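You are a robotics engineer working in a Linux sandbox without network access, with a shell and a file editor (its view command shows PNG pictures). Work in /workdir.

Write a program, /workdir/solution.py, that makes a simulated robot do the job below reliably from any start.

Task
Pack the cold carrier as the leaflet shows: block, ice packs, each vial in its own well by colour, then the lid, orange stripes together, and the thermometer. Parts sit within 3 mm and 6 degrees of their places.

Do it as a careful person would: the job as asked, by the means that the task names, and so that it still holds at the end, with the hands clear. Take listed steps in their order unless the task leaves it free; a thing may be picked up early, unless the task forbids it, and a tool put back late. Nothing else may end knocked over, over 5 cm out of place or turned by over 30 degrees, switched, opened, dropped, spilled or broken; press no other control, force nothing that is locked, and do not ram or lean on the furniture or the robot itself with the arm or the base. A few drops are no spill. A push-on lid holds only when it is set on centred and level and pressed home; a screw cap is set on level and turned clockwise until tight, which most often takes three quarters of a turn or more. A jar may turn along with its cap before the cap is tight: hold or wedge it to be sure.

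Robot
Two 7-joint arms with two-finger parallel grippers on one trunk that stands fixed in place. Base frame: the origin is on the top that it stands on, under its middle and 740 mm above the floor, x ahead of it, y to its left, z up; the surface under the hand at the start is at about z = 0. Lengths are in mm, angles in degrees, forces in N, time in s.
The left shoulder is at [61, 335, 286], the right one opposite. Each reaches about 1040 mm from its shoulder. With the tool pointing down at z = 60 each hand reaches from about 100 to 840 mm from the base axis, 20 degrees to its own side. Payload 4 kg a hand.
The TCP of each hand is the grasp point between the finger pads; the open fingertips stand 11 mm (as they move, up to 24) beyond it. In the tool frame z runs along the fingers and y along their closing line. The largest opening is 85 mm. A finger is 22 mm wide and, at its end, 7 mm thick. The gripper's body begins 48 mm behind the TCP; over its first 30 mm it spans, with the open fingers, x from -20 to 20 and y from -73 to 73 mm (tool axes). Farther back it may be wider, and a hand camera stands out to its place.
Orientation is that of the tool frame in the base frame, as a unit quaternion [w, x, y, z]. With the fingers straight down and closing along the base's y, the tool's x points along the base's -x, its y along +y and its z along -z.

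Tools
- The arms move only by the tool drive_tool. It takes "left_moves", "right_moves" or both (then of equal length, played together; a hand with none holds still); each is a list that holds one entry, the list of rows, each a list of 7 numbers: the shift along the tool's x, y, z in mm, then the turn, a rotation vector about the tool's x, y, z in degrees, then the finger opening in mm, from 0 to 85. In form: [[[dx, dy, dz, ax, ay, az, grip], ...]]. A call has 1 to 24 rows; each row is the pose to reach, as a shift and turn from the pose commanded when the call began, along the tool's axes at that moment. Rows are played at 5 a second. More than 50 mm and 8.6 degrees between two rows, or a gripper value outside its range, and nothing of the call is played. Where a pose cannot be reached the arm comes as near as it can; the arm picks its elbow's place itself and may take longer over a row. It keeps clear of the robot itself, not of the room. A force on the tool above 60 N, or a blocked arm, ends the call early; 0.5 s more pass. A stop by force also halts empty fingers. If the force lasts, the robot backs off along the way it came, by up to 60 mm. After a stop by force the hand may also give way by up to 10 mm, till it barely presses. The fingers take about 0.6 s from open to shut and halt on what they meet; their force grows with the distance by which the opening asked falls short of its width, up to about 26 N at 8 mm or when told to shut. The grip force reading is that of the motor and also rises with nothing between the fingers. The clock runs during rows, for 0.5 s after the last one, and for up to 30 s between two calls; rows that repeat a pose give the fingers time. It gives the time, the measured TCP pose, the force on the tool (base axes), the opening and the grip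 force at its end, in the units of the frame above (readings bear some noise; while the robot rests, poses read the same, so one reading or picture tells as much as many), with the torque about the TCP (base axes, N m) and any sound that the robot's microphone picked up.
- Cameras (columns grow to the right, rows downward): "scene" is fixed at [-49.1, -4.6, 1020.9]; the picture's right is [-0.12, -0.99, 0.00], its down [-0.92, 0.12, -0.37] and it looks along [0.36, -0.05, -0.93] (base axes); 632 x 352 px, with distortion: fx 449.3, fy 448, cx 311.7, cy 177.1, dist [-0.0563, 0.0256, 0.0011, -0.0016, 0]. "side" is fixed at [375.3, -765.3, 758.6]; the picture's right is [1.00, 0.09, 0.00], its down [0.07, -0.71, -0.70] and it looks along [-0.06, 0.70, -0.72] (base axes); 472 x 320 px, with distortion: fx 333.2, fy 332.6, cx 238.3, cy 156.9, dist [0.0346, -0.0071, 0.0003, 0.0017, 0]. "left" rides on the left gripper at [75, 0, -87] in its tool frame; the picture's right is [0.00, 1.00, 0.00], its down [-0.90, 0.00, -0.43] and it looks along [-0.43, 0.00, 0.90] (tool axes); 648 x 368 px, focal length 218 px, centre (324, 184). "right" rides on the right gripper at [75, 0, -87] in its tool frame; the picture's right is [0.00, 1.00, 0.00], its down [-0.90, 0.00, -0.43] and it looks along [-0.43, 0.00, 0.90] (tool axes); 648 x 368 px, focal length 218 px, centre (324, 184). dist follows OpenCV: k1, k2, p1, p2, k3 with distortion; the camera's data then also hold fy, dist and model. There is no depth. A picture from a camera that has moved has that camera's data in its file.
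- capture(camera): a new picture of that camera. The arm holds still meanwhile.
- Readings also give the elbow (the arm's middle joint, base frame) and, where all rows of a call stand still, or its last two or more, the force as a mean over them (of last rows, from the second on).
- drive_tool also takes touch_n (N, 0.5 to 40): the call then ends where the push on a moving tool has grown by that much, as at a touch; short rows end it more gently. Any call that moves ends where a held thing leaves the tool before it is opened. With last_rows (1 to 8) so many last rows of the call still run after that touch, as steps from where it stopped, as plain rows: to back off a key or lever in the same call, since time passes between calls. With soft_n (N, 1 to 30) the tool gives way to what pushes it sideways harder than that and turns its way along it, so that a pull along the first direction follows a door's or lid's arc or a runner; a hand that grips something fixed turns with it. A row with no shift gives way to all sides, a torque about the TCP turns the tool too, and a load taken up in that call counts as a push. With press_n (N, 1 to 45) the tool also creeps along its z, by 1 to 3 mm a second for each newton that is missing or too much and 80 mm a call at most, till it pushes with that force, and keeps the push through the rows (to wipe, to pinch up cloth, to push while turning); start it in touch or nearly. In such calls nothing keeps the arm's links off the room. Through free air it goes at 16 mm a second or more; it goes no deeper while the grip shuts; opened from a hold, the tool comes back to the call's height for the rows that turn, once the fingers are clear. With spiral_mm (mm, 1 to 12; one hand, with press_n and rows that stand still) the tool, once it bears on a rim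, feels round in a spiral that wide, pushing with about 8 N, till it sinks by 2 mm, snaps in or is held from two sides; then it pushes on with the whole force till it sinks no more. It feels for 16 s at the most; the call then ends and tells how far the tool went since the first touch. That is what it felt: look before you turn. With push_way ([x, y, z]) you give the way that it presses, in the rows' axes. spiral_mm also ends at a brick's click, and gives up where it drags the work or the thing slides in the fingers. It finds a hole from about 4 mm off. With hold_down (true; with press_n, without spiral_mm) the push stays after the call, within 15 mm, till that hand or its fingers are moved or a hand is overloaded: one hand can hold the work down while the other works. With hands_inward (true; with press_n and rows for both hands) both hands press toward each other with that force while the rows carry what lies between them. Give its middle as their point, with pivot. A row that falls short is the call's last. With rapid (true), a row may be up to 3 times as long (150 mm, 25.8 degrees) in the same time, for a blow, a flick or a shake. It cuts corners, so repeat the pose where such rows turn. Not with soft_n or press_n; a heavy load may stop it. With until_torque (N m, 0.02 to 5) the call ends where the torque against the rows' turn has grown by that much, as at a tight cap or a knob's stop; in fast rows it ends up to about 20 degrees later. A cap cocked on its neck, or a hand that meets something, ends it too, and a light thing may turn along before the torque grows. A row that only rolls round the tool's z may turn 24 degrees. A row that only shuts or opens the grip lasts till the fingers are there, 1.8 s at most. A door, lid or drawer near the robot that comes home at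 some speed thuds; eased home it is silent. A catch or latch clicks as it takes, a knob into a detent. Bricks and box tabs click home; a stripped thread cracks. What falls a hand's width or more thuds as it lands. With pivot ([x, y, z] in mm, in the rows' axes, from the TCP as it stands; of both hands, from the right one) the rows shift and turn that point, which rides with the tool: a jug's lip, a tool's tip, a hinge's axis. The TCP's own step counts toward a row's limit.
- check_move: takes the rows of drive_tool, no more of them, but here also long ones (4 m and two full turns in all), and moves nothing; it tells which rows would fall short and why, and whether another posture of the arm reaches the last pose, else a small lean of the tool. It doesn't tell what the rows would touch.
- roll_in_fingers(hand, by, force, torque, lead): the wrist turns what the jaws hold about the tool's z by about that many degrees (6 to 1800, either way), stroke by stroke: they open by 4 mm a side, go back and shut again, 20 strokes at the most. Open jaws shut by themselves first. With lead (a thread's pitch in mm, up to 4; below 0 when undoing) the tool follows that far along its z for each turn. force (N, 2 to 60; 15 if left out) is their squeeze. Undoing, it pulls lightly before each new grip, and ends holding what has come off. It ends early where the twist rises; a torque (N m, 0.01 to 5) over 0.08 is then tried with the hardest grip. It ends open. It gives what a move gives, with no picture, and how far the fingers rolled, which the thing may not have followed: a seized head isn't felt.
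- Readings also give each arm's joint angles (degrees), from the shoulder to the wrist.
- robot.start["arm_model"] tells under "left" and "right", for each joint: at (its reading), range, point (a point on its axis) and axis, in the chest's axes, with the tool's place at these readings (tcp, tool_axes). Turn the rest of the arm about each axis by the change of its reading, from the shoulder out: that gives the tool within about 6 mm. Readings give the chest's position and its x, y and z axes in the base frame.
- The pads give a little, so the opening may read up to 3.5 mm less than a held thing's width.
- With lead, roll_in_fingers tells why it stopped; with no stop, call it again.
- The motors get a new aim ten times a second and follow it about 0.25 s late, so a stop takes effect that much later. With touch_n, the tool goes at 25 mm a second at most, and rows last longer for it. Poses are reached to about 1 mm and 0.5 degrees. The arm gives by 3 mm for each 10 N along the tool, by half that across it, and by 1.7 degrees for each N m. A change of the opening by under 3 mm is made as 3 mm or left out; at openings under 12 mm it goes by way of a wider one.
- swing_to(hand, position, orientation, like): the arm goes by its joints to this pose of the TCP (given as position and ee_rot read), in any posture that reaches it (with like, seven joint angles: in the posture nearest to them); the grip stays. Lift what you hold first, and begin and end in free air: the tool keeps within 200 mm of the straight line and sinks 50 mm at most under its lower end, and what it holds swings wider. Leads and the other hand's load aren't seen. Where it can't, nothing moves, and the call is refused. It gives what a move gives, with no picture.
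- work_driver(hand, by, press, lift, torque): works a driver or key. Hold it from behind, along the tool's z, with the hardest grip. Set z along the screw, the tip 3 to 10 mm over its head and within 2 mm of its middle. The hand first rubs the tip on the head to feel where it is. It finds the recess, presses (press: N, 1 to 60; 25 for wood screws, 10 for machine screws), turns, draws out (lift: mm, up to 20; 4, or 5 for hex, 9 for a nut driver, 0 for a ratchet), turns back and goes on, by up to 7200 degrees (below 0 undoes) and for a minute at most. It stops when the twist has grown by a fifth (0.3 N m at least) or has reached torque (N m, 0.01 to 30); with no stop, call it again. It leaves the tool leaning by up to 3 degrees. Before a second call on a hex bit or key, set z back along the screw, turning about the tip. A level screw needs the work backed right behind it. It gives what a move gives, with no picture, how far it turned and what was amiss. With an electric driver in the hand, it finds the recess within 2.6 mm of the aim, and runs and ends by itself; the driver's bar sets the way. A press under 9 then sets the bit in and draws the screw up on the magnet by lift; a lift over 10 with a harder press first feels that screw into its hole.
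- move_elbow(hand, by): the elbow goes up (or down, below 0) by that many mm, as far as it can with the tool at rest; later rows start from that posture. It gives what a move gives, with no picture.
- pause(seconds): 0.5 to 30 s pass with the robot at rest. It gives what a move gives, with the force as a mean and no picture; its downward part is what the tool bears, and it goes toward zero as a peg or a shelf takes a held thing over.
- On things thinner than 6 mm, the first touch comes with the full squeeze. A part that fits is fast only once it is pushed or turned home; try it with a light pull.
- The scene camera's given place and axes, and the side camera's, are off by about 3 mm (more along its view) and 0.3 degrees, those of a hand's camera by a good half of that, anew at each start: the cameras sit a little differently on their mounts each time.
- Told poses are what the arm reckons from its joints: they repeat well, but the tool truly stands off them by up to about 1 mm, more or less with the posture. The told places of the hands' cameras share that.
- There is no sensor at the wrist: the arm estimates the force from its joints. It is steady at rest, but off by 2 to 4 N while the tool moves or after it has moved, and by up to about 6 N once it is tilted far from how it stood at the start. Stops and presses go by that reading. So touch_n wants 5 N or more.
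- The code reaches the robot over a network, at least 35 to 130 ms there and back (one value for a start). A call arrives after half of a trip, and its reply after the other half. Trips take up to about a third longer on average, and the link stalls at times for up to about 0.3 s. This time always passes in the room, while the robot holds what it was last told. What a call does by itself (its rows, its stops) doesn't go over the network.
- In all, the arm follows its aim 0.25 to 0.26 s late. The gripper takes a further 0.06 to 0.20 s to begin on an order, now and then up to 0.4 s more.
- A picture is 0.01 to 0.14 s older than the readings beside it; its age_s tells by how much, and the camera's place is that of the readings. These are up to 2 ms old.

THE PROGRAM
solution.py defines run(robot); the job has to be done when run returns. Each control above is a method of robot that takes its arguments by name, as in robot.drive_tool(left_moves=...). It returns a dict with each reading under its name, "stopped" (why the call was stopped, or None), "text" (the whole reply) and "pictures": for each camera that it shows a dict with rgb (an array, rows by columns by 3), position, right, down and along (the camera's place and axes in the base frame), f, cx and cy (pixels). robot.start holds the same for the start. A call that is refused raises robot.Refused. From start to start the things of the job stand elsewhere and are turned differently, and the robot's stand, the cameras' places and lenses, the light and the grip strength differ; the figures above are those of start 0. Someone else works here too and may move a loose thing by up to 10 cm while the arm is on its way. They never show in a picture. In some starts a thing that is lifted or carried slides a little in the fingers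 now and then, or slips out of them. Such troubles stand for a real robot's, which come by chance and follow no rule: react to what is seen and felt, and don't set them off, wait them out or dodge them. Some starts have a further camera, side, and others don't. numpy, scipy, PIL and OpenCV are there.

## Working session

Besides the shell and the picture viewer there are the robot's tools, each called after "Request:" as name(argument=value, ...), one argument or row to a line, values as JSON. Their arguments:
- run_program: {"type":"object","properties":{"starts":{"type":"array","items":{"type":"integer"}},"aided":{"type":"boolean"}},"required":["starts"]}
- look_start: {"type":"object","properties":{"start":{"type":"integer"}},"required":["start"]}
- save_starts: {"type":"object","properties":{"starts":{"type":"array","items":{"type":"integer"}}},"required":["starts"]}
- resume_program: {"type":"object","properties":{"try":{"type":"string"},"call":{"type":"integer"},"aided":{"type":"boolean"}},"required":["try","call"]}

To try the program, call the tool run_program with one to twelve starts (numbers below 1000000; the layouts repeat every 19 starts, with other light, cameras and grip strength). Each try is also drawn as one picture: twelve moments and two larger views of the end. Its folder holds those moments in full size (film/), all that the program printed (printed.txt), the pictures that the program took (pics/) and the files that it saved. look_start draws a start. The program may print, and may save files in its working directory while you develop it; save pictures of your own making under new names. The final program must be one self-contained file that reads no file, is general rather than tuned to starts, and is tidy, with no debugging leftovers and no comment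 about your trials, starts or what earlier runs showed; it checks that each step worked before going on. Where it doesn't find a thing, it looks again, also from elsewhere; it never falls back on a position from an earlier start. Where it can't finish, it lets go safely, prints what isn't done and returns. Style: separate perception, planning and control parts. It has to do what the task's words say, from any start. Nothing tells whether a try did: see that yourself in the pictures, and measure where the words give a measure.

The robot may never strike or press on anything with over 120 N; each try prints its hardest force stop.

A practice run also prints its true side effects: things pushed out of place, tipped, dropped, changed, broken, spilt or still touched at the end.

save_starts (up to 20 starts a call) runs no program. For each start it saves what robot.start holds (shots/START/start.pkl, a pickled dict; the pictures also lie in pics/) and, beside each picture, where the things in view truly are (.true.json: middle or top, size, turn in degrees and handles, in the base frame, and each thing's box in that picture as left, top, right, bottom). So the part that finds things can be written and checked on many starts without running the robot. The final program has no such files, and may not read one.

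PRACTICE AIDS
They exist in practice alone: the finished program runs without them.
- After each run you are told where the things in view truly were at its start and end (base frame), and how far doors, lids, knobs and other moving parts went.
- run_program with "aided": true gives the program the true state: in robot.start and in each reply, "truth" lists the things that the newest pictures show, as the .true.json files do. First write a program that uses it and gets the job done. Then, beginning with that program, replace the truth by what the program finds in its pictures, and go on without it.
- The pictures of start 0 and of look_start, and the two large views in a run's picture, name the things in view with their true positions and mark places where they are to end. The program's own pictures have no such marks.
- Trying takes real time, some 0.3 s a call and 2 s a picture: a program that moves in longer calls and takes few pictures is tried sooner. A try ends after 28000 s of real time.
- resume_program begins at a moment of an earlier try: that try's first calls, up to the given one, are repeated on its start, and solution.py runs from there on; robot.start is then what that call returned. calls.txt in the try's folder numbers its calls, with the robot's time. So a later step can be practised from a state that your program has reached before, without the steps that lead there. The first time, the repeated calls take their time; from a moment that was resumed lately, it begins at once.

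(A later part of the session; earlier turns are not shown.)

```bash
cd /workdir && sed -n 621,1180p solution.py
```

```text
    main, cross = matched / (total + shape.reach / 2)
    edges = 0.3 * main + 0.7 * cross if held else 0.6 * min(main, cross + 0.35) + 0.4 * cross
    return edges, colour, total.sum()


def clutter(shape, pose, views):
    """The share of a shape's surroundings that is covered with edges."""
    ring = cylinder(2, 0, 0).ring(0.17)[1] @ np.eye(2, 3)
    rings = np.vstack([ring * (shape.reach + gap) for gap in (8, 14, 20, 26)])
    points = carry(pose, shape.middle) + rings
    edges = [view.colours(view.spread_edges(0.9), points)[view.shows(points)] for view in views]
    busy = norm(np.vstack(edges), axis=1) > 0.45
    return busy.sum() / (len(busy) + 1)


def exposure(shape, pose, views, others):
    """The largest share of a shape that one of the views shows."""
    skin = carry(pose, shape.skin)
    shown = [(view, skin[view.shows(skin)]) for view in views]
    return max([(~view.hidden(points, others)).sum() for view, points in shown if len(points)],
               default=0) / len(skin)


def find_steps(view, uv, normals, darker, reach):
    """The distance along each normal to the clearest step in colour, and its clearness."""
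    offsets = np.arange(-reach - 2, reach + 2.01, 0.25)
    line = uv[:, None] + offsets[:, None] * normals[:, None]
    aside = normals[:, None, ::-1] * [0.7, -0.7]
    profile = (sample(view.channels, line + aside) + sample(view.channels, line - aside)) / 2
    kernel = np.arange(-7, 8) * np.exp(-0.5 * (np.arange(-7, 8) / 2.4) ** 2)
    change = cv2.filter2D(profile, -1, kernel[None] * 4 / (kernel @ np.arange(-7, 8)))
    slope = norm(change, axis=2) * (change[..., 0] * darker[:, None] >= 0)
    before, here, after = slope[:, 7:-9], slope[:, 8:-8], slope[:, 9:-7]
    peaks = (here > before) & (here >= after)
    merit = np.sqrt(here) * np.exp(-(offsets[8:-8] / reach) ** 2) * peaks
    best = np.arange(len(uv)), merit.argmax(axis=1)
    before, here, after = before[best], here[best], after[best]
    fraction = 0.5 * (before - after) / np.minimum(before - 2 * here + after, -1e-6)
    clearness = (merit[best] > 0) * here ** 2 / (here ** 2 + (2 * view.noise) ** 2)
    return offsets[8:-8][best[1]] + 0.25 * fraction.clip(-1, 1), clearness


def fit(shape, guess, views, others, freedom, reaches=(4, 3, 2, 1.5, 1.5), pivot=None):
    """Moves a guessed pose till the shape's edges lie on those of the views.

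    freedom tells how far the pivot, by default the shape's middle, may shift along, and the
    shape turn about, the axes of the views' frame.
    """
    outline = Outline.of(shape, 2.0 if shape.reach < 50 else 5.0)
    pivot = shape.middle if pivot is None else pivot
    middle = carry(guess, pivot)
    stiffness = np.diag(1 / np.square(freedom, dtype=float))
    pose, change, hidden = guess, np.zeros(6), {}
    for reach in reaches:
        rows, misses, weights = [], [], []
        for view in views:
            points, seen, uv, along, length = (a[0] for a in outline.project(view, pose[None]))
            if not length.any():
                continue
            if view not in hidden or reach == reaches[2]:
                hidden[view] = outline.hidden(view, pose, points, others)
            use = (length > 0.2) & ~hidden[view]
            if not use.any():
                continue
            normals, seen = along[use, ::-1] * [-1, 1], seen[use]
            offset, clearness = find_steps(view, uv[use], normals, outline.darker[use], reach)
            depthwise = -(normals * seen[:, :2]).sum(axis=1) / seen[:, 2]
            pull = np.column_stack([normals, depthwise]) * view.focal / seen[:, 2:]
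            pull = pull @ view.camera[:3, :3].T
            lever = (points[use] - pivot) @ pose[:3, :3].T
            rows.append(np.hstack([pull, np.radians(np.cross(lever, pull))]))
            misses.append(offset)
            weights.append(clearness * (length.clip(0, 3) * (1 + np.abs(outline.darker)))[use])
        if not rows:
            break
        rows, misses, weights = np.vstack(rows), np.concatenate(misses), np.concatenate(weights)
        step = np.zeros(6)
        for scale in reach * np.array([0.6, 0.4, 0.25, 0.25]):
            weighted = rows.T * (weights / (1 + ((misses - rows @ step) / scale) ** 2) ** 2)
            step = np.linalg.solve(weighted @ rows + stiffness,
                                   weighted @ misses - stiffness @ change)
        change += step
        pose = shift(*(middle + change[:3])) @ turn(*change[3:]) @ shift(*-middle) @ guess
    return pose


def best_apart(poses, scores, count, spacing, shape):
    """The best poses, leaving out those that nearly repeat a better one."""
    order = np.argsort(-scores)[:40 * count]
    probes = carry(poses[order], shape.probes).reshape(len(order), -1)
    kept, open_ = [], np.ones(len(order), bool)
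    while open_.any() and len(kept) < count:
        kept.append(open_.argmax())
        open_ &= np.abs(probes - probes[kept[-1]]).max(axis=1) > spacing
    return poses[order[kept]].astype(float), scores[order[kept]]


def search(shape, poses, views, step, freedom):
    """The likeliest poses of a shape, closed in on from a stack of poses that lie a step apart."""
    colours = rate_colours(shape, poses, views)
    likely = colours >= (0.6 if shape.reach < 150 else 0.4) * colours.max()
    poses = poses[likely]
    scores = rate_edges(shape, poses, views, step) + 0.5 * colours[likely]
    dice = np.random.default_rng(0)
    loose = np.array(freedom) > 1
    beam, finalists = (90, 14) if shape.reach < 40 else (30, 5)
    while step > 1.2:
        poses, scores = best_apart(poses, scores, beam, 1.5 * step, shape)
        step, beam = step / 1.6, max(finalists, int(beam / 1.6))
        for _ in range(2):
            moves = dice.uniform(-1, 1, (len(poses), 24, 6)) * loose * step
            moves[:, 0] = 0
            turns = Rotation.from_rotvec(moves[..., 3:].reshape(-1, 3) / shape.reach).as_matrix()
            trials = np.repeat(poses, 24, axis=0)
            middles = carry(trials, shape.middle[None])[:, 0] + moves[..., :3].reshape(-1, 3)
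            trials[:, :3, :3] = turns @ trials[:, :3, :3]
            trials[:, :3, 3] = middles - trials[:, :3, :3] @ shape.middle
            rated = (rate_edges(shape, trials, views, step)
                     + 0.5 * rate_colours(shape, trials, views)).reshape(-1, 24)
            poses = trials.reshape(-1, 24, 4, 4)[np.arange(len(poses)), rated.argmax(axis=1)]
            scores = rated.max(axis=1)
    return best_apart(poses, scores, finalists, 4, shape)[0]


def stances(shape, tilts, step):
    """Poses of a shape that rests at the origin with one of the tilts, facing any way."""
    poses = []
    for lean in tilts:
        pose = turn(*lean)
        middle, low = carry(pose, shape.middle), carry(pose, shape.skin)[:, 2].min()
        pose = shift(-middle[0], -middle[1], -low * any(lean)) @ pose
        count = int(np.ceil(2 * np.pi * shape.reach / (1.5 * step)))
        if shape.round and lean[0] % 180 == 0:
            count = 1
        poses += [turn(z=360 * k / count) @ pose for k in range(count)]
    return np.array(poses)


def pad_edges():
    """Points on the edges of the open finger pads, in the camera's frame, and points a little
    farther along. Seen that way, each edge has its darker side on the left."""
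    lines = [((7, 42.87, 11.45), (-7, 42.87, 11.45), 10),
             ((-11, 42.87, 4), (-11, 42.87, -23), 14),
             ((11, 44.25, -23), (11, 44.25, 4), 14),
             ((11, 49.5, -8), (11, 49.5, -23), 8),
             ((11, 48.5, -26.13), (11, 46, -26.13), 4)]
    points = np.vstack([np.linspace(*line) for line in lines])
    ways = unit(np.vstack([[np.subtract(last, first)] * count for first, last, count in lines]))
    points, ways = np.vstack([points, points * [1, -1, 1]]), np.vstack([ways, ways * [-1, 1, -1]])
    return carry(inv(CAMERA_MOUNT), points), carry(inv(CAMERA_MOUNT), points + ways)


def calibrate(pictures):
    """How a hand camera truly sits in its told frame, from pictures of the open finger pads."""
    points, farther = pad_edges()
    usual = np.array([1.2, 1.2, 1.2, 0.1, 0.1, 0.1, 0.3])  # shift, turn, and bias of the edges

    def solve(view):
        def project(error):
            return view.pixels(carry(inv(shift(*error[:3]) @ turn(*error[3:6])), points))

        def misses(error):
            off = ((found - project(error)) * normals).sum(axis=1) - error[6]
            return np.append(np.sqrt(clearness) * off / 0.15, error / usual)

        normals = unit(view.pixels(farther) - view.pixels(points))[:, ::-1] * [-1, 1]
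        shifts = spots(*[np.arange(-5, 5.1, 0.5)] * 2, np.arange(-8, 8.1))
        trials = view.pixels(points - shifts[:, None])
        steps = sample(view.light, trials + normals) - sample(view.light, trials - normals)
        error = np.append(shifts[steps.clip(-0.3, 0.3).sum(axis=1).argmax()], np.zeros(4))
        for reach in (2.5, 2, 2):
            uv = project(error)
            offset, clearness = find_steps(view, uv, normals, np.ones(len(uv)), reach)
            found = uv + offset[:, None] * normals
            error = least_squares(misses, error, loss="soft_l1").x
        return error

    error = np.median([solve(View(picture, np.eye(4), 85)) for picture in pictures], axis=0)
    return shift(*error[:3]) @ turn(*error[3:6])


# ======================================================================================
# Perception: where the things are
# ======================================================================================

TABLE = (50, 680, -620, 720)
FREE = (20, 20, 20, 20, 20, 20)
LEVEL = (20, 20, 10, 0.1, 0.1, 20)
ON_TABLE = (20, 20, 1, 0.1, 0.1, 20)
RESTING = (20, 20, 0.15, 0.1, 0.1, 20)


def around(point, reach):
    """The part of the table within reach of a point, as (x0, x1, y0, y1)."""
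    return (max(point[0] - reach, TABLE[0] - 60), point[0] + reach,
            point[1] - reach, point[1] + reach)


def about_middle(shape, pose, rotation):
    """The pose after a turn, given in the base frame's axes, about the shape's middle."""
    middle = carry(pose, shape.middle)
    return shift(*middle) @ rotation @ shift(*-middle) @ pose


def levelled(shape, pose):
    """The pose laid flat on the face that it nearly rests on; None if it clearly leans."""
    faces = np.vstack([np.eye(3), -np.eye(3)])
    if shape.round:
        faces = np.array([[0, 0, 1], [0, 0, -1], unit(pose[2, :3] * [1, 1, 0])])
    up = pose[:3, :3] @ faces[(faces @ pose[2, :3]).argmax()]
    if up[2] < np.cos(np.radians(14)):
        return None
    return about_middle(shape, pose, turn(*np.degrees(np.cross(up, [0, 0, 1]))))


def appearance(shape, pose):
    """The shape whose edges are to be looked for at that pose."""
    if shape is ICE_PACK and 45 < tilt(pose) < 135:
        return CLOSE_UPS[shape]
    return DIAL if shape is THERMOMETER and tilt(pose) < 14 else shape


def cap_end_up(pose, views, others):
    """A lying vial's pose with z toward the cap, which is the end that looks like the label."""
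    shape = VIALS["white"]
    bands = spots([0], [0], (3.5, 6, 8, 19, 25, 31, 42, 44, 46.5))
    contrast = np.zeros((2, 2))
    for view in views:
        points = carry(pose, bands)
        aside = np.cross(np.cross(pose[:3, 2], view.eye - points), pose[:3, 2])
        points += 6 * unit(aside)
        shown = (view.shows(points) & ~view.hidden(points, others)).reshape(3, 3)
        seen = np.log(view.colours(view.rgb, points) + 5).reshape(3, 3, 3)
        if shown.any(axis=1).all():
            low, label, high = (band[part].mean(axis=0) for band, part in zip(seen, shown))
            contrast += [[norm(low - label), 1], [norm(high - label), 1]]
    if contrast[0, 0] >= contrast[1, 0]:
        return pose
    return pose @ shift(z=shape.height) @ turn(x=180)


def read_dial(pose, views):
    """The thermometer's pose, centred on its dark hub and turned as its red needle tells; None
    if the face isn't seen."""
    angles = np.radians(np.arange(360))
    rays = np.column_stack([np.cos(angles), np.sin(angles), np.zeros(360)])
    face = spots(*[np.arange(-4, 4.1, 0.2)] * 2, [HUB_HEIGHT])
    hubs, redness = [], []
    for view in views:
        sight = view.eye - carry(pose, face.mean(axis=0))
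        if (unit(sight) @ pose[:3, 2] < 0.5 or norm(sight) > 260
                or not view.shows(carry(pose, face.mean(axis=0) + 10 * rays)).all()):
            continue
        dark = -view.colours(view.channels, carry(pose, face))[:, 0]
        weights = np.maximum(dark - np.percentile(dark, 96), 0) + 1e-6
        hubs.append(weights @ face / weights.sum())
        for radius in np.arange(3.5, 9.1, 0.5):
            seen = view.colours(view.channels, carry(pose, hubs[-1] + radius * rays))
            seen = seen[:, 1] - 0.5 * seen[:, 0]
            redness.append(seen - median_filter(seen, 75, mode="wrap"))
    if not hubs or np.mean(redness, axis=0).max() < 5:
        return None
    peak = np.mean(redness, axis=0)
    peak = np.maximum(peak - 0.6 * peak.max(), 0) * (rays @ rays[peak.argmax()] > 0.95)
    return pose @ shift(*np.mean(hubs, axis=0)[:2]) @ turn(z=heading(peak @ rays) - NEEDLE_ANGLE)


def measure_load(load, views, opening, down):
    """The pose of a thing in the fingers, from views in the tool's frame; None if not seen.

    The pads fix it along their closing line. It can only turn about that line and slide on them,
    most likely in the direction down, and it may have done so just before the last view.
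    """
    shape = CLOSE_UPS.get(load.shape, load.shape)
    pinch = np.array([0, 0, fingertip(opening) - 6])
    pivot = carry(inv(load.pose), pinch)
    down = unit(down * [1, 0, 1])
    across = np.cross([0, 1, 0], down)
    freedom = np.append(np.abs(down) + [0.1, 0.3, 0.1], [0.1, 0.8, 0.1])

    def oddness(aside, sunk, angle):
        return (np.minimum(0.025 * aside ** 2, 0.12) + np.maximum(0.002 * sunk, -0.01 * sunk)
                + np.minimum(0.007 * np.abs(angle), 0.12))

    expected = judge(shape, load.pose, views[-1:], [])[2]

    def support(pose, view):
        edges, colour, length = judge(shape, pose, [view], [], held=True)
        return edges * min(1, colour + 0.25) * min(1, (length + 20) / (expected + 1))

    def rate(guess):
        pose = fit(shape, guess, views[-1:], [], freedom, (2.5, 2, 1.5, 1.5), pivot)
        slid = carry(pose, pivot) - pinch
        earlier = max(support(pose, views[0]), support(load.pose, views[0]))
        return ((support(pose, views[-1]) + earlier) / 2
                - oddness(slid @ across, slid @ down, apart(pose, load.pose)[1]), pose)

    moves = spots(np.arange(-6, 6.1, 1.5), np.arange(-4.5, 15.1, 1.5), np.arange(-40, 41, 2.5))
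    slides = np.tile(np.eye(4), (len(moves), 1, 1))
    slides[:, :3, :3] = Rotation.from_rotvec(moves[:, 2:] * [0, 1, 0], degrees=True).as_matrix()
    slides[:, :3, 3] = pinch + moves[:, :2] @ [across, down]
    slides = slides @ shift(*-pinch) @ load.pose
    scores = rate_edges(shape, slides, views[-1:], 1.5) - oddness(*moves.T)
    rated = [rate(guess) for guess in (load.pose, *best_apart(slides, scores, 10, 2, shape)[0])]
    score, pose = max(rated, key=lambda pair: pair[0])
    return pose if score > 0.12 else None


class Scene:
    """Where the things are, as far as the pictures have shown it."""

    def __init__(self):
        shapes = {"base": BASE, "leaflet": LEAFLET, "lid": LID, "first board": BOARD,
                  "second board": BOARD, "basket": BASKET, "block": BLOCK,
                  "first ice pack": ICE_PACK, "second ice pack": ICE_PACK}
        shapes.update({f"{colour} vial": shape for colour, shape in VIALS.items()
                       if colour != "white"})
        shapes.update({"thermometer": THERMOMETER, "white vial": VIALS["white"]})
        self.things = {name: Thing(name, shape) for name, shape in shapes.items()}
        self.holes = []  # places where a board has, or may have, a hole

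    def known(self, *left_out):
        left_out += sum((thing.parts for thing in left_out), ())
        return [thing for thing in self.things.values()
                if thing.pose is not None and thing not in left_out]

    def missing(self):
        return [thing for thing in self.things.values() if thing.pose is None]

    def wall(self):
        """How far ahead the wall behind the leaflet stands."""
        leaflet = self.things["leaflet"].pose
        return 700 if leaflet is None else leaflet[0, 3] + 170

    def seat(self, name):
        """The pose in which a part is to end, from that of the part that takes it."""
        seat, support, _ = STEPS[name]
        carrier, holder = self.things["base"].pose, self.things[support]
        if support in STEPS and holder.pose is not None:
            options = [holder.pose @ turned @ inv(STEPS[support].seat)
                       for turned in symmetries(holder.shape)]
            carrier = min(options, key=lambda option: apart(option, carrier)[1])
        return carrier @ seat

    def is_seated(self, name):
        """Whether a part sits all the way down in its own hole."""
        thing, support = self.things[name], STEPS[name].support
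        if thing.pose is None or (support in STEPS and not self.is_seated(support)):
            return False
        seat, top = self.seat(name), np.array([0, 0, thing.shape.height])
        pose = min((thing.pose @ turned for turned in symmetries(thing.shape)),
                   key=lambda pose: apart(pose, seat)[1])
        off = carry(pose, top) - carry(seat, top)
        return (norm(off[:2]) < 5 and abs(off[2]) < 2.8
                and apart(pose, seat)[1] < (16 if thing.shape.round else 5))

    def needle_error(self):
        """How far the thermometer is turned from the way that the leaflet shows."""
        turned = inv(self.seat("thermometer")) @ self.things["thermometer"].pose
        return heading(turned[:, 0])

    def is_done(self, name):
        thing = self.things[name]
        return (thing.confirmed and self.is_seated(name)
                and not (thing.turn_known and abs(self.needle_error()) > 3))

    def ground(self, places, thing):
        """The height of what a thing would rest on at each place."""
        heights = np.zeros(len(places))
        for other in self.known(thing):
            if other.shape.reach > max(50, 0.9 * thing.shape.reach) and tilt(other.pose) < 10:
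                own = carry(inv(other.pose), places)
                for solid in other.shape.solids:
                    own[:, 2] = solid.middle[2]
                    over = (solid.distance(own) < 0) & (solid.half[:2].min() > 20)
                    heights = np.maximum(heights, over * (other.pose[2, 3] + solid.top))
        return heights

    def way_to_rest(self, thing, pose):
        """How far a level pose is above the nearest height at which the thing can rest there."""
        shape, middle = thing.shape, carry(pose, thing.shape.middle)
        ground = self.ground(middle[None], thing)[0]
        if 45 < tilt(pose) < 135:
            return carry(pose, shape.skin)[:, 2].min() - ground
        feet = [ground] + [ground - sink for sink in shape.sinks if ground > 10]
        if thing.name in STEPS and self.in_carrier(middle):
            feet.append(self.seat(thing.name)[2, 3])
        return min(middle[2] - shape.middle[2] - np.array(feet), key=abs)

    def places(self, thing, views, area, step):
        """Points a step apart on the surfaces of the area, where the thing might be."""
        shape = thing.shape
        places = spots(np.arange(area[0], area[1] + step, step),
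                       np.arange(area[2], area[3] + step, step), [0])
        places = places[places[:, 0] < self.wall() - 20]
        for twin in self.known(thing):
            if twin.shape is shape:
                places = places[norm(places[:, :2] - twin.middle[:2], axis=1) > 0.9 * shape.girth]
        for place in thing.refuted:
            places = places[norm(places[:, :2] - place[:2], axis=1) > 30]
        if thing.name in STEPS:
            seated = thing.name == "lid" and self.is_seated("lid")
            places[:, 2] = thing.pose[2, 3] if seated else self.ground(places, thing)
        if shape.reach < 80:
            busy = rate_places(shape, places + [0, 0, 15], views)
            places = places[busy >= 0.4 * busy.max()]
        return places

    def guesses(self, thing, tilts, places, step):
        """The poses in which the thing rests with one of the tilts at one of the places."""
        if thing.shape is LEAFLET:
            rests = np.array([turn(z=yaw) @ LEAFLET_STANCE for yaw in range(-12, 13, 4)])
        else:
            rests = stances(thing.shape, tilts, step)
        stacks = []
        for rest, sink in itertools.product(rests, (*thing.shape.sinks, None)):
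            standing = (places[:, 2] + rest[2, 3] > 10) & (rest[2, 2] > 0.99)
            chosen = places[~standing] if sink is None else places[standing] - [0, 0, sink]
            stacks.append(np.tile(rest.astype(np.float32), (len(chosen), 1, 1)))
            stacks[-1][:, :3, 3] += chosen
        return np.vstack(stacks)

    def fits(self, thing, guess, views):
        """Fits the thing freely and as resting level; gives each pose with its head start."""
        shape, others = appearance(thing.shape, guess), self.known(thing)
        if len(thing.shape.rests) == 1:
            return [(0, fit(shape, guess, views, others, ON_TABLE))]
        free = guess if shape is DIAL else fit(shape, guess, views, others, FREE)
        flats = [levelled(shape, pose) for pose in (free, guess)]
        flats = [flat for flat in flats if flat is not None]
        if not flats:
            return [(0, free)]
        shape = appearance(shape, flats[0])
        level = fit(shape, flats[0], views, others, LEVEL, (3, 2, 1.5, 1.5))
        sink = self.way_to_rest(thing, level)
        if shape.reach < 50 and sink < 7:
            level = fit(shape, shift(z=-sink) @ level, views, others, RESTING, (3, 2, 1.5, 1.5))
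        if thing.shape is THERMOMETER and abs(free[2, 2]) > 0.9:  # its mirroring side feigns a lean
            return [(0.08, level)]
        return [(0, free), (0.08 if tilt(level) > 45 else 0.03, level)]

    def rate(self, thing, guess, views, bare):
        """Fits the thing from a guess; gives how well the pictures bear it out, and the pose.

        A small thing outside the carrier has to show in the bare views, which lack the edges
        of all other things; it has to stand out from its surroundings and be mostly in sight.
        """
        shape, others, rated = thing.shape, self.known(thing), []
        for bonus, pose in self.fits(thing, guess, views):
            alone = shape.reach < 50 and not self.in_carrier(carry(pose, shape.middle))
            witnesses = bare if alone else views
            edges, colour, _ = judge(appearance(shape, pose), pose, witnesses, others)
            if alone:
                edges -= 2 * max(0, clutter(shape, pose, bare) - 0.04)
                edges *= min(1, exposure(shape, pose, views, others) / 0.6)
            score = (edges + bonus) * min(1, colour + 0.25) * self.has_room(thing, pose)
            rated.append((score, pose))
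        return max(rated, key=lambda pair: pair[0])

    def in_carrier(self, point):
        base, half = self.things["base"].pose, BASE.solids[0].half
        return base is not None and (np.abs(carry(inv(base), point)) < half)[:2].all()

    def has_room(self, thing, pose):
        """Whether the thing can have that pose without being in the table or in another thing."""
        shape = thing.shape
        if shape is LEAFLET:
            return True
        skin, middle = carry(pose, shape.skin), carry(pose, shape.middle)
        top = skin[skin[:, 2] > skin[:, 2].max() - 3]
        for other in self.known(thing):
            alike = abs(other.shape.reach - shape.reach) < 5
            if alike and norm(other.middle - middle) < 0.8 * shape.girth:
                return False
            if other.shape.reach > shape.reach + 10:
                own = carry(inv(other.pose), top)
                gaps = np.min([solid.distance(own) for solid in other.shape.solids], axis=0)
                if gaps.min() < -5 or gaps.max() < 6:
                    return False
        inside = shape.reach < 50 and self.in_carrier(middle)
        return skin[:, 2].min() > (self.seat(thing.name)[2, 3] if inside else 0) - 5

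    def find(self, thing, views, area, hints=()):
        """Looks for the thing in the area and at the hinted poses; tells if it was found."""
        shape = thing.shape
        others = self.known(thing)
        for view in views:
            view.maps.clear()
        bare = [view.without(others) for view in views]
        step = np.clip(round(shape.reach / 6), 5, 20)
        rated = [(1.1 * score, pose) for score, pose in
                 (self.rate(thing, hint, views, bare) for hint in hints)]
        if area and thing.name in STEPS and self.things["base"].pose is not None:
            x, y = self.seat(thing.name)[:2, 3]
            if area[0] < x < area[1] and area[2] < y < area[3]:
                rated.append(self.rate(thing, self.seat(thing.name), views, bare))
        places = self.places(thing, bare, area, step) if area else None
        for tilts in shape.rests if area else ():
            freedom = (ON_TABLE if len(shape.rests) == 1 else
                       LEVEL if tilts is shape.rests[0] else FREE)
            guesses = self.guesses(thing, tilts, places, step)
            rated += [self.rate(thing, pose, views, bare)
                      for pose in search(shape, guesses, bare, step, freedom)]
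            if max(score for score, _ in rated) > shape.sure:
                break
        score, pose = max(rated, key=lambda pair: pair[0])
        if score < 0.7 * shape.sure:
            return False
        if shape in VIALS.values() and tilt(pose) > 25:
            pose = cap_end_up(pose, views, others)
        if shape.round and 3 < tilt(pose) < 177:
            pose = pose @ turn(z=heading(pose[2]))
        needle = read_dial(pose, views) if shape is THERMOMETER and tilt(pose) < 60 else None
        thing.pose, thing.turn_known = pose if needle is None else needle, needle is not None
        thing.confirmed, thing.doubtful = True, score < shape.sure
        return True

    def lose(self, thing):
        thing.last_place, thing.pose = thing.middle, None

    def refute(self, thing):
        """Notes that a thing is not where it seemed to be."""
        if thing.doubtful:
            thing.refuted.append(thing.middle)
        self.lose(thing)

    def follow_carrier(self, views):
        """Finds the carrier again, with all that is in it; tells if it was found."""
        base = self.things["base"]
        riders = (base, *(self.things[name] for name in STEPS if self.is_seated(name)))
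        lead = self.things["lid"] if self.is_seated("lid") else base
        if lead is base and all(self.is_seated(f"{colour} vial") for colour in WELLS):
            lead = Thing("packed carrier", PACKED, base.pose, parts=riders)
        before = lead.pose
        if not self.find(lead, views, around(lead.middle, 120), [before]):
            return False
        if apart(lead.pose, before)[1] > 90:  # it looks much the same from either end
            self.find(lead, views, None, [lead.pose @ turn(z=180)])
        if apart(lead.pose, before)[1] > 90:
            lead.pose = lead.pose @ turn(z=180)
        for thing in riders:
            if thing is not lead:
                thing.pose = lead.pose @ inv(before) @ thing.pose
        return True

    def refine_block(self, views):
        """Measures where the seated block lies within the play of its pocket."""
        block = self.things["block"]
        vials = [name for name in STEPS if STEPS[name].support == "block" and self.is_seated(name)]
        pose = fit(BLOCK, self.seat("block"), views, self.known(block), (1, 1, 1, 0.1, 0.1, 1))
        block.pose = pose if max(apart(pose, self.seat("block"))) < 2.5 else self.seat("block")
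        for name in vials:
            self.things[name].pose = self.seat(name)

    def review(self, views, *left_out):
        """Notes which of the other parts in the views have been moved."""
        for thing in self.known(*left_out):
            if thing.name not in STEPS or self.is_seated(thing.name):
                continue
            others = self.known(thing)
```

```bash
cd /workdir && sed -n 1181,1720p solution.py
```

```text
            if judge(thing.shape, thing.pose, views, others)[2] < 6 * thing.shape.reach:
                continue
            bare = [view.without(others) for view in views]
            if self.rate(thing, thing.pose, views, bare)[0] < 0.5 * thing.shape.sure:
                before = thing.pose
                if self.find(thing, views, around(thing.middle, 120)) and thing.doubtful:
                    thing.pose = before

    def find_missing(self, views):
        for thing in self.missing():
            if self.find(thing, views, TABLE) and thing.shape is BOARD:
                self._tell_boards_apart(views)
            if thing.shape is ICE_PACK and thing.pose is not None:
                self.holes += list(carry(thing.pose, spots([0], (-20, 20), [0])))

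    def _tell_boards_apart(self, views):
        """Gives the holes and the post to the board, and the end of it, that shows them best."""
        boards = [thing for thing in self.known() if thing.shape is BOARD]
        if len(boards) == 2:
            options = [(board, board.pose @ turn(z=yaw)) for board in boards for yaw in (0, 180)]
            board, pose = max(options, key=lambda option: judge(
                VIAL_HOLES, option[1], views, self.known(option[0]))[0])
            board.shape, board.pose = VIAL_BOARD, pose
            self.holes += [carry(pose, hole.middle) for hole, _ in VIAL_BOARD.marks]


# ======================================================================================
# Planning
# ======================================================================================

SHOULDERS = {"left": np.array([58, 333, 286]), "right": np.array([58, -333, 286])}
UPPER_ARM, FOREARM, HAND_LENGTH = 420.8, 314.4, 309.5
DOWN = np.diag([-1.0, 1, -1, 1])
ROW_SHIFT, ROW_TURN = 44, 7.5
TRAVEL_MARGIN, TRAVEL_HEIGHT = 10, 95
DEAD_END = 900  # the cost of a stop from which no way is known to lead on
# By how much the fingers may open beyond a thing's width: (cost, gap).
PICK_GAPS, RELEASE_GAPS = ((0, 22), (6, 15), (16, 10)), ((0, 14), (4, 9))
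STAND = Thing("stand", Shape(
    [cylinder(100, 0, 125), cylinder(76, 0, 800), Prism(90, 60, 0, 60, 130, x=40)]
    + [cylinder(104, 0, 340, 60, y) for y in (-330, 330)]), np.eye(4))
WALL = Shape([Prism(40, 1600, 0, 0, 500, x=20)])
IDLE_HAND = Shape([cylinder(220, -20, 360)])
IDLE_UPPER_ARM = Shape([cylinder(140, -286, 420)])


def tool_pose(point, yaw=180, lean=0):
    """The tool pointing down at a point, with its camera on the far side unless turned."""
    return shift(*point) @ turn(z=yaw) @ DOWN @ turn(y=lean)


def raised(pose, by):
    return shift(z=by) @ pose


def glide(start, goal, long_way=False, spacing=ROW_SHIFT):
    """Poses along the straight line to the goal, turning about the vertical either way round."""
    def lean_and_yaw(pose):
        axis = np.cross([0, 0, -1], pose[:3, 2])
        lean = unit(axis) * np.degrees(np.arctan2(norm(axis), -pose[2, 2]))
        return np.append(lean, heading((turn(*-lean) @ pose @ DOWN)[:, 0]))

    first, way = lean_and_yaw(start), goal[:3, 3] - start[:3, 3]
    change = lean_and_yaw(goal) - first
    change[3] = wrap(change[3]) - long_way * np.copysign(360, wrap(change[3]))
    turning = norm(change[:3]) + abs(change[3])
    count = int(np.ceil(max(norm(way) / spacing, turning / ROW_TURN, 1)))
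    return [shift(*(start[:3, 3] + part * way)) @ turn(*(first + part * change)[:3])
            @ turn(z=first[3] + part * change[3]) @ DOWN
            for part in np.arange(1, count + 1) / count]


def posture(hand, poses):
    """With the elbow up: the wrist's distance from the shoulder, its bend, and its roll, which
    has its limits at 0 and 360."""
    span = poses[..., :3, 3] - HAND_LENGTH * poses[..., :3, 2] - SHOULDERS[hand]
    distance, outward = norm(span, axis=-1, keepdims=True), unit(span)
    along = (UPPER_ARM ** 2 - FOREARM ** 2 + distance ** 2) / (2 * distance)
    upward = unit([0, 0, 1] - outward * outward[..., 2:])
    elbow = along * outward + np.sqrt(np.maximum(UPPER_ARM ** 2 - along ** 2, 0)) * upward
    forearm = np.einsum("...ij,...i->...j", poses[..., :3, :3], unit(elbow - span))
    x, y, z = np.moveaxis(forearm, -1, 0)
    bend, roll = np.degrees([np.arccos(np.clip(-z, -1, 1)), np.arctan2(y, x)])
    return distance[..., 0], bend, roll % 360


def sweep(hand, start, goal, height):
    """Poses from start to goal that straighten the hand and carry it round the shoulder."""
    def bearing_radius_roll(pose):
        wrist = (pose[:3, 3] - HAND_LENGTH * pose[:3, 2] - SHOULDERS[hand])[:2]
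        return np.clip([heading(wrist), norm(wrist), posture(hand, pose)[2]],
                       [-180, 290, 25], [180, 560, 335])

    stations = [tool_pose((*carry(turn(z=bearing), np.array([radius, 0, 0]))[:2]
                           + SHOULDERS[hand][:2], height), bearing + roll)
                for bearing, radius, roll
                in np.linspace(bearing_radius_roll(start), bearing_radius_roll(goal), 5)]
    return [pose for first, last in itertools.pairwise([start, *stations, goal])
            for pose in glide(first, last)]


def strain(hand, poses):
    """How awkward each pose is for the arm; infinite where it is out of reach."""
    distance, bend, roll = posture(hand, poses)
    lean = np.degrees(np.arccos(np.clip(-poses[..., 2, 2], -1, 1)))
    twist = np.abs(roll - 180)
    across = -np.sign(SHOULDERS[hand][1]) * poses[..., 1, 3]
    cost = (lean + 0.05 * twist + 0.08 * np.maximum(across, 0) + np.maximum(twist - 125, 0)
            + 0.5 * (np.maximum(290 - distance, 0) + np.maximum(distance - 660, 0))
            + np.maximum(bend - 100, 0) + 2 * np.maximum(30 - bend, 0))
    within = (distance > 255) & (distance < 715) & (bend < 112) & (twist < 158) & (lean < 65)
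    return np.where(within, cost, np.inf)


def can_pass(hand, path):
    """Whether the wrist stays in reach and off the limit of its roll along a path."""
    distance, bend, roll = posture(hand, np.array(path))
    return (248 < distance.min() and distance.max() < 725 and bend.max() < 115
            and np.abs(np.diff(roll)).max(initial=0) < 90)


@functools.lru_cache
def hand_balls(opening):
    """Balls in the tool frame that cover the hand, with more margin away from the fingertips."""
    points = []
    for piece in finger_pieces(opening):
        rim = piece[len(piece) // 2:]
        for first, last in zip(rim, np.roll(rim, 1, axis=0)):
            count = int(norm(last - first) / (4 if len(rim) == 4 else 8)) + 1
            edge = np.linspace(first, last, count, endpoint=False)
            points += [edge * [across, 1, 1] for across in np.linspace(-1, 1, 5)]
    points = np.vstack(points)
    body = np.array([(0, 0, z, 56) for z in range(-115, -330, -35)]
                    + [(82, 0, -98, 36), (62, 0, -140, 42)])
    return (np.vstack([points, body[:, :3]]),
            np.append(0.3 + 0.06 * (fingertip(opening) - points[:, 2]), body[:, 3]))


def swept_balls(poses, opening, load):
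    """The middles and radii of balls that cover the hand and its load at all the poses."""
    points, radii = hand_balls(round(opening))
    if load:
        points = np.vstack([points, carry(load.pose, load.shape.skin)])
        radii = np.append(radii, np.zeros(len(load.shape.skin)))
    return carry(np.array(poses), points).reshape(-1, 3), np.tile(radii, len(poses))


def headroom(poses, opening, load=None):
    """The least height of the hand, with its load, above the table."""
    points, radii = swept_balls(poses, opening, load)
    return (points[:, 2] - radii).min()


def clearance(poses, opening, obstacles, load=None):
    """The least gap between the hand, with its load, and the table or an obstacle."""
    points, radii = swept_balls(poses, opening, load)
    gap = (points[:, 2] - radii).min()
    for thing in obstacles:
        near = np.flatnonzero(norm(points - thing.middle, axis=1) - radii < thing.shape.reach + 25)
        if len(near):
            own = carry(inv(thing.pose), points[near])
            for solid in thing.shape.solids:
                gap = min(gap, (solid.distance(own) - radii[near]).min())
    return gap


@dataclass(eq=False)
class Grasp:
    pose: np.ndarray  # of the tool, in the thing's frame
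    width: float
    cost: float
    askew: np.ndarray = None  # the tool's pose before the closing fingers have turned the thing

    @property
    def approach(self):
        return self.pose if self.askew is None else self.askew

    def skewed(self, axis, angle):
        """The grasp, approached with a turn about an axis through the pinch."""
        pinch = carry(self.pose, np.array([0, 0, fingertip(self.width) - 4]))
        askew = shift(*pinch) @ turn(*angle * axis) @ shift(*-pinch) @ self.pose
        return Grasp(self.pose, self.width, self.cost + 2 * abs(angle), askew)


def pinches(frame, width, leans, beyond, aside=0.0, cost=0.0):
    """Grasps that close along the frame's y and lean about it.

    The frame's origin comes to lie that far behind the fingertips and aside of their middle.
    """
    return [Grasp(frame @ DOWN @ turn(y=side * lean)
                  @ shift(-side * aside, 0, beyond - fingertip(width)) @ turn(z=flip), width, cost)
            for lean in leans for side in ((1, -1) if lean else (1,)) for flip in (0, 180)]


@functools.lru_cache
def grasps_of(shape):
    """All the ways to take a shape. The dear ones are for a thing that has fallen over, or leave
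    the camera looking at a round thing end on, which hides how it leans in the fingers."""
    across, lengthwise, sideways = turn(z=90), turn(x=90), turn(y=90)
    if shape is LID:
        sets = [(shift(z=85), 16, (0,), 12), (shift(z=85), 16, (10, 20, 30), 9)]
    elif shape is BLOCK:
        sets = [(shift(z=38), 54, (0,), 8.5), (shift(z=38), 54, (10, 20), 6),
                (shift(36, 0, 30), 54, (45, 90, 135), 8, 0, 60),
                (shift(36, 0, 12), 54, (45, 135), 8, 0, 60), (shift(z=4), 54, (180,), 6, 0, 60),
                *[(shift(0, 16 * side, 21) @ turn(x=-90 * side), 42, (0, 25, 45), 9, 0, 60)
                  for side in (-1, 1)]]
    elif shape is ICE_PACK:
        sets = [(shift(z=58) @ across, 18, (0,), 6.5), (shift(z=58) @ across, 18, (10, 20), 5),
                (shift(z=58) @ across, 18, (20, 30), 2, 0, 5),
                (shift(0, 19, 59) @ across, 18, (45,), 3, 0, 20),
                (shift(0, 20, 33) @ across, 18, (90,), 6, 0, 30),
                (shift(z=54), 56, (0, 15, 30), 10, 0, 25),
                (shift(z=56), 56, (35, 45, 55), 5, 5.5, 25),
                (shift(z=33) @ sideways, 56, (0,), 5, 0, 30),
                (shift(z=33) @ lengthwise @ sideways, 66, (0,), 5, 0, 40)]
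    elif shape is THERMOMETER:
        sets = [(shift(z=43), 32, (0,), 6.5), (shift(z=43), 32, (10,), 5),
                (shift(z=44), 32, (20, 35, 45, 55), 3.2, -3.5),
                (shift(z=39.2), 32, (125, 135, 145), 3.2, 3.5),
                (shift(z=41), 32, (180,), 3.5, 0, 40),
                (shift(10.5, 0, 41.7) @ sideways @ across, 12.5, (0,), 5.5, 0, 30)]
    else:
        sets = [(shift(z=42), 13, (0, 10), 9), (shift(z=43), 13, (20, 30), 7),
                (shift(z=44), 13, (40, 50), 4, 0, 5),
                (shift(z=44.5), 13, (35, 45, 55), 3.7, 7.3, 10),
                (shift(z=8), 13, (135,), 4, 0, 10), (shift(z=25), 13, (90,), 5, 0, 20),
                (shift(z=44), 13, (90,), 4.5, 0, 30), (shift(z=5), 13, (90,), 4.5, 0, 30),
                *[(shift(z=z), 13, (90 + 45 * side,), 3.7, -7.3 * side, 45)
                  for z in (12, 25, 38) for side in (-1, 1)],
                *[(shift(z=25) @ lengthwise, 50, (0,), 4.5, aside, 40 + abs(aside))
                  for aside in (-7, 0, 7)],
                *[(shift(z=25) @ lengthwise, 50, (lean,), beyond, aside, 55)
                  for lean, beyond in ((7.5, 3), (15, 1.6)) for aside in (-3.5, -7)]]
    found = {}
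    for turned, grasp in itertools.product(symmetries(shape), sum((pinches(*s) for s in sets), [])):
        pose = turned @ grasp.pose
        end_on = shape.round and abs(unit((pose @ CAMERA_MOUNT)[:3, 3] - shape.middle)[2]) > 0.88
        found.setdefault(pose_key(pose), Grasp(pose, grasp.width, grasp.cost + 30 * end_on))
    return list(found.values())


def pose_key(pose):
    return (np.round(pose, 2) + 0.0).tobytes()


def resting_poses(shape, tilts, places):
    """Poses in which a shape rests at one of the places with one of the tilts, facing 8 ways."""
    poses = stances(shape, tilts, 2 * np.pi * shape.reach / (1.5 * 7.9))
    return [shift(*place) @ pose for place in places for pose in poses]


@dataclass
class Transfer:
    """A way to bring a thing to a target with one grasp."""
    cost: float
    hand: str
    grasp: Grasp
    pick: np.ndarray
    opening: float
    place: np.ndarray
    release: float


class Planner:
    """Chooses grasps, viewpoints and routes that keep clear of what the scene holds."""

    def __init__(self, scene):
        self.scene = scene
        self.failures = []    # (hand, tool pose) of what has gone wrong before
        self.dazzled = set()  # the hands whose cameras are overexposed

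    def obstacles(self, hand, *left_out):
        idle = "left" if hand == "right" else "right"
        return self.scene.known(*left_out) + [
            STAND, Thing("wall", WALL, shift(self.scene.wall())),
            Thing("idle hand", IDLE_HAND, shift(*parking(idle)[:3, 3])),
            Thing("idle upper arm", IDLE_UPPER_ARM, shift(*SHOULDERS[idle]))]

    def routes(self, hand, start, goal, opening, load=None):
        """Paths that rise, cross and sink to the goal: straight across, the lowest first, and
        then round the shoulder."""
        obstacles = self.obstacles(hand)
        far = norm(goal[:2, 3] - start[:2, 3]) > 130 or apart(start, goal)[1] > 40

        def crossings():
            for extra in (0, 20, 45, 80, 130):
                height = max(start[2, 3], goal[2, 3]) + extra
                first, last = (raised(pose, height - pose[2, 3]) for pose in (start, goal))
                for long_way in (False, True):
                    crossing = glide(first, last, long_way)
                    if not far or headroom([first] + crossing, opening, load) >= TRAVEL_HEIGHT:
                        yield first, crossing
            for extra, height in itertools.product((45, 0, 90), (230, 310)):
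                first, last = (raised(pose, extra * (pose[2, 3] < 250)) for pose in (start, goal))
                yield first, sweep(hand, first, last, height)

        for first, crossing in crossings():
            rise = glide(start, first) + [first] if first[2, 3] > start[2, 3] + 5 else []
            last = crossing[-1]
            sink = [last, last] + glide(last, goal) if last[2, 3] > goal[2, 3] + 5 else [goal]
            path = rise + crossing[:-1] + sink
            if (can_pass(hand, [start] + path)
                    and clearance([first] + crossing, opening, obstacles, load) >= TRAVEL_MARGIN):
                yield path

    def side_steps(self, hand, start, goal, opening, load=None):
        """Short paths out of a tight corner, those that lead toward the goal first."""
        obstacles = self.obstacles(hand)
        margin = min(TRAVEL_MARGIN, clearance([start], opening, obstacles, load))
        ways = [unit(way) for way in spots((-1, 0, 1), (-1, 0, 1), (0, 1)) if way.any()]
        for way in sorted(ways, key=lambda way: way @ (start - goal)[:3, 3]):
            path = glide(start, shift(*70 * way) @ start, spacing=18)
            if can_pass(hand, path) and clearance(path, opening, obstacles, load) >= margin:
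                yield path

    def in_the_clear(self, hand, pose, opening, load=None):
        """The pose, raised as little as it takes to be clear of everything; None if it can't be."""
        obstacles = self.obstacles(hand)
        for extra in (0, 15, 30, 50, 75, 105):
            higher = raised(pose, extra)
            if (can_pass(hand, [higher]) and 12 < posture(hand, higher)[2] < 348
                    and clearance([higher], opening, obstacles, load) >= TRAVEL_MARGIN + 3):
                return higher
        return None

    def beside(self, hand, pose, spread, opening, load=None):
        """Viewpoints to the sides of a pose, the most useful first."""
        sideways = unit(pose[:3, 1] * [1, 1, 0])
        options = []
        for side, (cost, across, along) in itertools.product(
                (1, -1), ((0, spread, 0), (90, spread, 60), (90, spread, -60), (180, 0, spread))):
            place = pose[:3, 3] + side * (across * sideways + along * np.cross([0, 0, 1], sideways))
            for twist in (0, 20, -20, 40, -40):
                moved = shift(*place) @ turn(z=twist) @ shift(*-pose[:3, 3]) @ pose
                moved = self.in_the_clear(hand, moved, opening, load)
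                if moved is not None and abs(posture(hand, moved)[2] - posture(hand, pose)[2]) < 90:
                    effort = abs(twist) + moved[2, 3] + min(strain(hand, moved), 100)
                    options.append((cost + effort, moved))
                    break
        return [moved for _, moved in sorted(options, key=lambda option: option[0])]

    def viewpoint(self, hand, point, distance, like=DOWN @ turn(z=180)):
        """A handy pose of the open hand that looks at a point from a distance, turned much like
        another pose; None if there is none."""
        poses = np.array([tool_pose(point, yaw, lean) @ shift(z=-distance)
                          for yaw in range(0, 360, 30) for lean in (0, -20, 20, -35, 35)])
        costs = strain(hand, poses) + 30 * (1 - poses[:, :2, 0] @ unit(like[:2, 0]))
        for index in np.argsort(costs)[:20]:
            pose = self.in_the_clear(hand, poses[index], 85) if costs[index] < np.inf else None
            if pose is not None:
                return pose
        return None

    def _finger_room(self, hand, pose, width, gaps, obstacles):
        """The cost of the tightness round a pose, and how far the fingers may open there."""
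        column = [raised(pose, height) for height in (0, 7, 16, 30, 50)]
        if not can_pass(hand, column):
            return np.inf, width
        shut = headroom([pose], width)
        shut = shut if shut <= -1 else clearance([pose], width, obstacles[1:])
        best = np.inf, width
        for narrowness, gap in gaps if shut > -1 else ():
            spare = min(shut, clearance(column, width + gap, obstacles))
            if spare > -1:
                cost = narrowness + 4 * max(0, 4 - spare) + 30 * max(0, -spare)
                best = min(best, (cost, width + gap))
            if spare >= min(shut, 4):
                break
        if best[0] < np.inf and self.in_the_clear(hand, raised(pose, 25), best[1]) is None:
            return np.inf, width
        again = sum(max(0, 40 - max(apart(pose, failed)))
                    for tried, failed in self.failures if tried == hand)
        return best[0] + again, best[1]

    def transfers(self, tools, thing, targets, grasps=None):
        """Ways to bring a thing to one of the (pose, cost) targets, the best first.

        tools gives the present pose of each hand that may do it. A thing without a pose is in
        the hand already.
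        """
        held, grasps = thing.pose is None, grasps or grasps_of(thing.shape)
        approaches = np.array([grasp.approach for grasp in grasps])
        places = np.array([pose for pose, _ in targets])[:, None] @ [grasp.pose for grasp in grasps]
        fixed = np.add.outer([cost for _, cost in targets], [grasp.cost for grasp in grasps])
        hands, costs, picks = list(tools), [], {}
        for hand in hands:
            picks[hand] = tools[hand][None] if held else thing.pose @ approaches
            now, then, last = (posture(hand, at)[2] for at in (tools[hand], picks[hand], places))
            costs.append(fixed + (0 if held else strain(hand, picks[hand])) + strain(hand, places)
                         + 0.06 * np.abs(then - now) + (0.3 if held else 0.03) * np.abs(last - then)
                         + 100 * (hand in self.dazzled))
        costs, rooms, ready = np.array(costs), {}, []

        def room(hand, pose, grasp, thing_pose, gaps):
            key = hand, pose_key(pose), gaps
            if key not in rooms:
                obstacles = [Thing(thing.name, thing.shape, thing_pose),
                             *self.obstacles(hand, thing)]
                rooms[key] = self._finger_room(hand, pose, grasp.width, gaps, obstacles)
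            return rooms[key]

        for flat in np.argsort(costs, axis=None)[:np.isfinite(costs).sum()]:
            while ready and ready[0][0] <= costs.flat[flat]:
                yield heapq.heappop(ready)[2]
            which, target, index = np.unravel_index(flat, costs.shape)
            hand, grasp, place = hands[which], grasps[index], places[target, index]
            pick = picks[hand][index]
            tight, opening = (0, 0) if held else room(hand, pick, grasp, thing.pose, PICK_GAPS)
            if tight < np.inf:
                cramped, release = room(hand, place, grasp, targets[target][0], RELEASE_GAPS)
                cost = costs.flat[flat] + tight + cramped
                if cost < np.inf:
                    transfer = Transfer(cost, hand, grasp, pick, opening, place, release)
                    heapq.heappush(ready, (cost, flat, transfer))
        while ready:
            yield heapq.heappop(ready)[2]

    def free_spots(self, thing, near, hands):
        """Flat, empty places, well apart, where the hands can set a thing down; the handiest first.

        The table beyond the left board is not known to be free.
        """
        boards = [other for other in self.scene.known() if other.shape in (BOARD, VIAL_BOARD)]
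        border, reach = max([board.middle[1] for board in boards] + [160]) + 140, thing.shape.reach
        places = spots(range(220, 521, 20), range(-500, 501, 20), [0])
        spans = np.array([norm((places - SHOULDERS[hand])[:, :2], axis=1) for hand in hands])
        places = places[((spans > 240) & (spans < 640)).any(axis=0)]
        places[:, 2] = self.scene.ground(places, thing)
        room = np.minimum(border - places[:, 1], reach + 70)
        for offset in spots((-1, 0, 1), (-1, 0, 1), [0]):
            near_by, beyond = (self.scene.ground(places + offset * distance, thing)
                               for distance in (min(reach + 15, 75), reach + 15))
            room[(np.abs(near_by - places[:, 2]) > 5) | (beyond > places[:, 2] + 5)] = 0
        for hole in self.scene.holes:
            room = np.minimum(room, 2 * norm(places[:, :2] - hole[:2], axis=1))
        for other in self.obstacles("left", thing):
            own = carry(inv(other.pose), places + [0, 0, 10])
            for solid in other.shape.solids:
                if solid is not BOARD.solids[0]:
                    room = np.minimum(room, solid.distance(own))
        room[places[:, 2] > BOARD_TOP + 5] = 0
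        way, off_middle = norm((places - near)[:, :2], axis=1), np.abs(places[:, 0] - 380)
        merit = room - 0.05 * way - 0.1 * off_middle
        chosen = []
        for index in np.argsort(-merit):
            if (not chosen or room[index] > reach + 8) and all(
                    norm(places[index] - place) > 110 for place in chosen):
                chosen.append(places[index])
        return chosen[:5]

    def ways_out(self, hand, tool, load, width):
        """Ways to set a load down at a free spot: flat if it can be, else as it hangs."""
        thing, grasp = self.scene.things[load.name], Grasp(inv(load.pose), width, 0)
        free = self.free_spots(thing, tool[:3, 3], [hand])
        rests = [(rest @ turned, 0) for rest in resting_poses(thing.shape, thing.shape.steady, free)
                 for turned in symmetries(thing.shape)]
        yield from itertools.islice(self.transfers({hand: tool}, thing, rests, [grasp]), 0, 12, 4)
        for spot, yaw in itertools.product(free, (180, 90, -90)):
            place = tool_pose(spot, yaw)
            place = raised(place, spot[2] - headroom([place], width, load))
            if strain(hand, place) < np.inf:
                yield Transfer(0, hand, grasp, tool, width, place, width + 20)

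    def open_grasps(self, hands, thing):
        """The grasps for which there is room, with those that come askew of a fallen thing."""
        obstacles = {hand: [thing] + self.obstacles(hand, thing) for hand in hands}
        angles = (0, 12, -12, 24, -24) if tilt(thing.pose) > 45 else (0,)
        grasps = [grasp.skewed(thing.pose[2, :3], angle) for grasp in grasps_of(thing.shape)
                  if thing.pose[2] @ grasp.pose[:, 2] < -0.4 for angle in angles]
        return [grasp for grasp in grasps if any(
            self._finger_room(hand, thing.pose @ grasp.approach, grasp.width, PICK_GAPS,
                              obstacles[hand])[0] < np.inf for hand in hands)]

    def detours(self, tools, thing, targets):
        """Ways to lay a thing down afresh at a free spot, if possible so that the next grasp can
        bring it to a target, or else into a better stance."""
        grasps, stops = self.open_grasps(tools, thing), []
        if not grasps:
            return iter(())
        free, before = self.free_spots(thing, thing.middle, tools), thing.pose
        for rank, tilts in enumerate(thing.shape.steady):
            goals = targets + [(pose, cost + 100) for pose, cost in stops if cost < DEAD_END]
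            for rest in resting_poses(thing.shape, [tilts], free):
                thing.pose = rest
                onward = next(self.transfers(tools, thing, goals), None)
                stops += [(rest @ turned, onward.cost if onward else DEAD_END + 200 * rank)
                          for turned in symmetries(thing.shape)]
        thing.pose = before
        return self.transfers(tools, thing, stops, grasps)


def parking(hand):
    return tool_pose((330, np.copysign(560, SHOULDERS[hand][1]), 320))


# ======================================================================================
# Control: one arm
# ======================================================================================

EASY_POSTURE = [0, 5, 0, 95, 0, 80, 0]


class Mishap(Exception):
    """An attempt has gone wrong; the step can be tried again."""


class Unfinished(Exception):
    """The job can't be finished."""


class Arm:
    """One arm with its gripper and its camera, driven in the base frame."""

    def __init__(self, robot, hand):
        self.robot, self.hand = robot, hand
        self.reading = robot.start
        self.bias = np.zeros(3)  # of the position that is read, against that of the camera
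        self.lens = np.eye(4)    # the camera's true pose in its told frame
        self.aim = self.pose     # the pose that the present command stands for
        self.order = 85          # the opening that is asked for
        self.load = None         # the thing in the fingers, with its pose in the tool's frame
        self.grasp = None

    @property
    def pose(self):
        w, x, y, z = self.reading[f"{self.hand}_ee_rot"]
        pose = shift(*(self.reading[f"{self.hand}_position"] - self.bias))
        pose[:3, :3] = Rotation.from_quat([x, y, z, w]).as_matrix()
        return pose

    @property
    def width(self):
        return self.reading[f"{self.hand}_gripper_width"]

    @property
    def opening(self):
        return self.grasp.width if self.load else min(self.order, 85)

    def _rows(self, poses):
```

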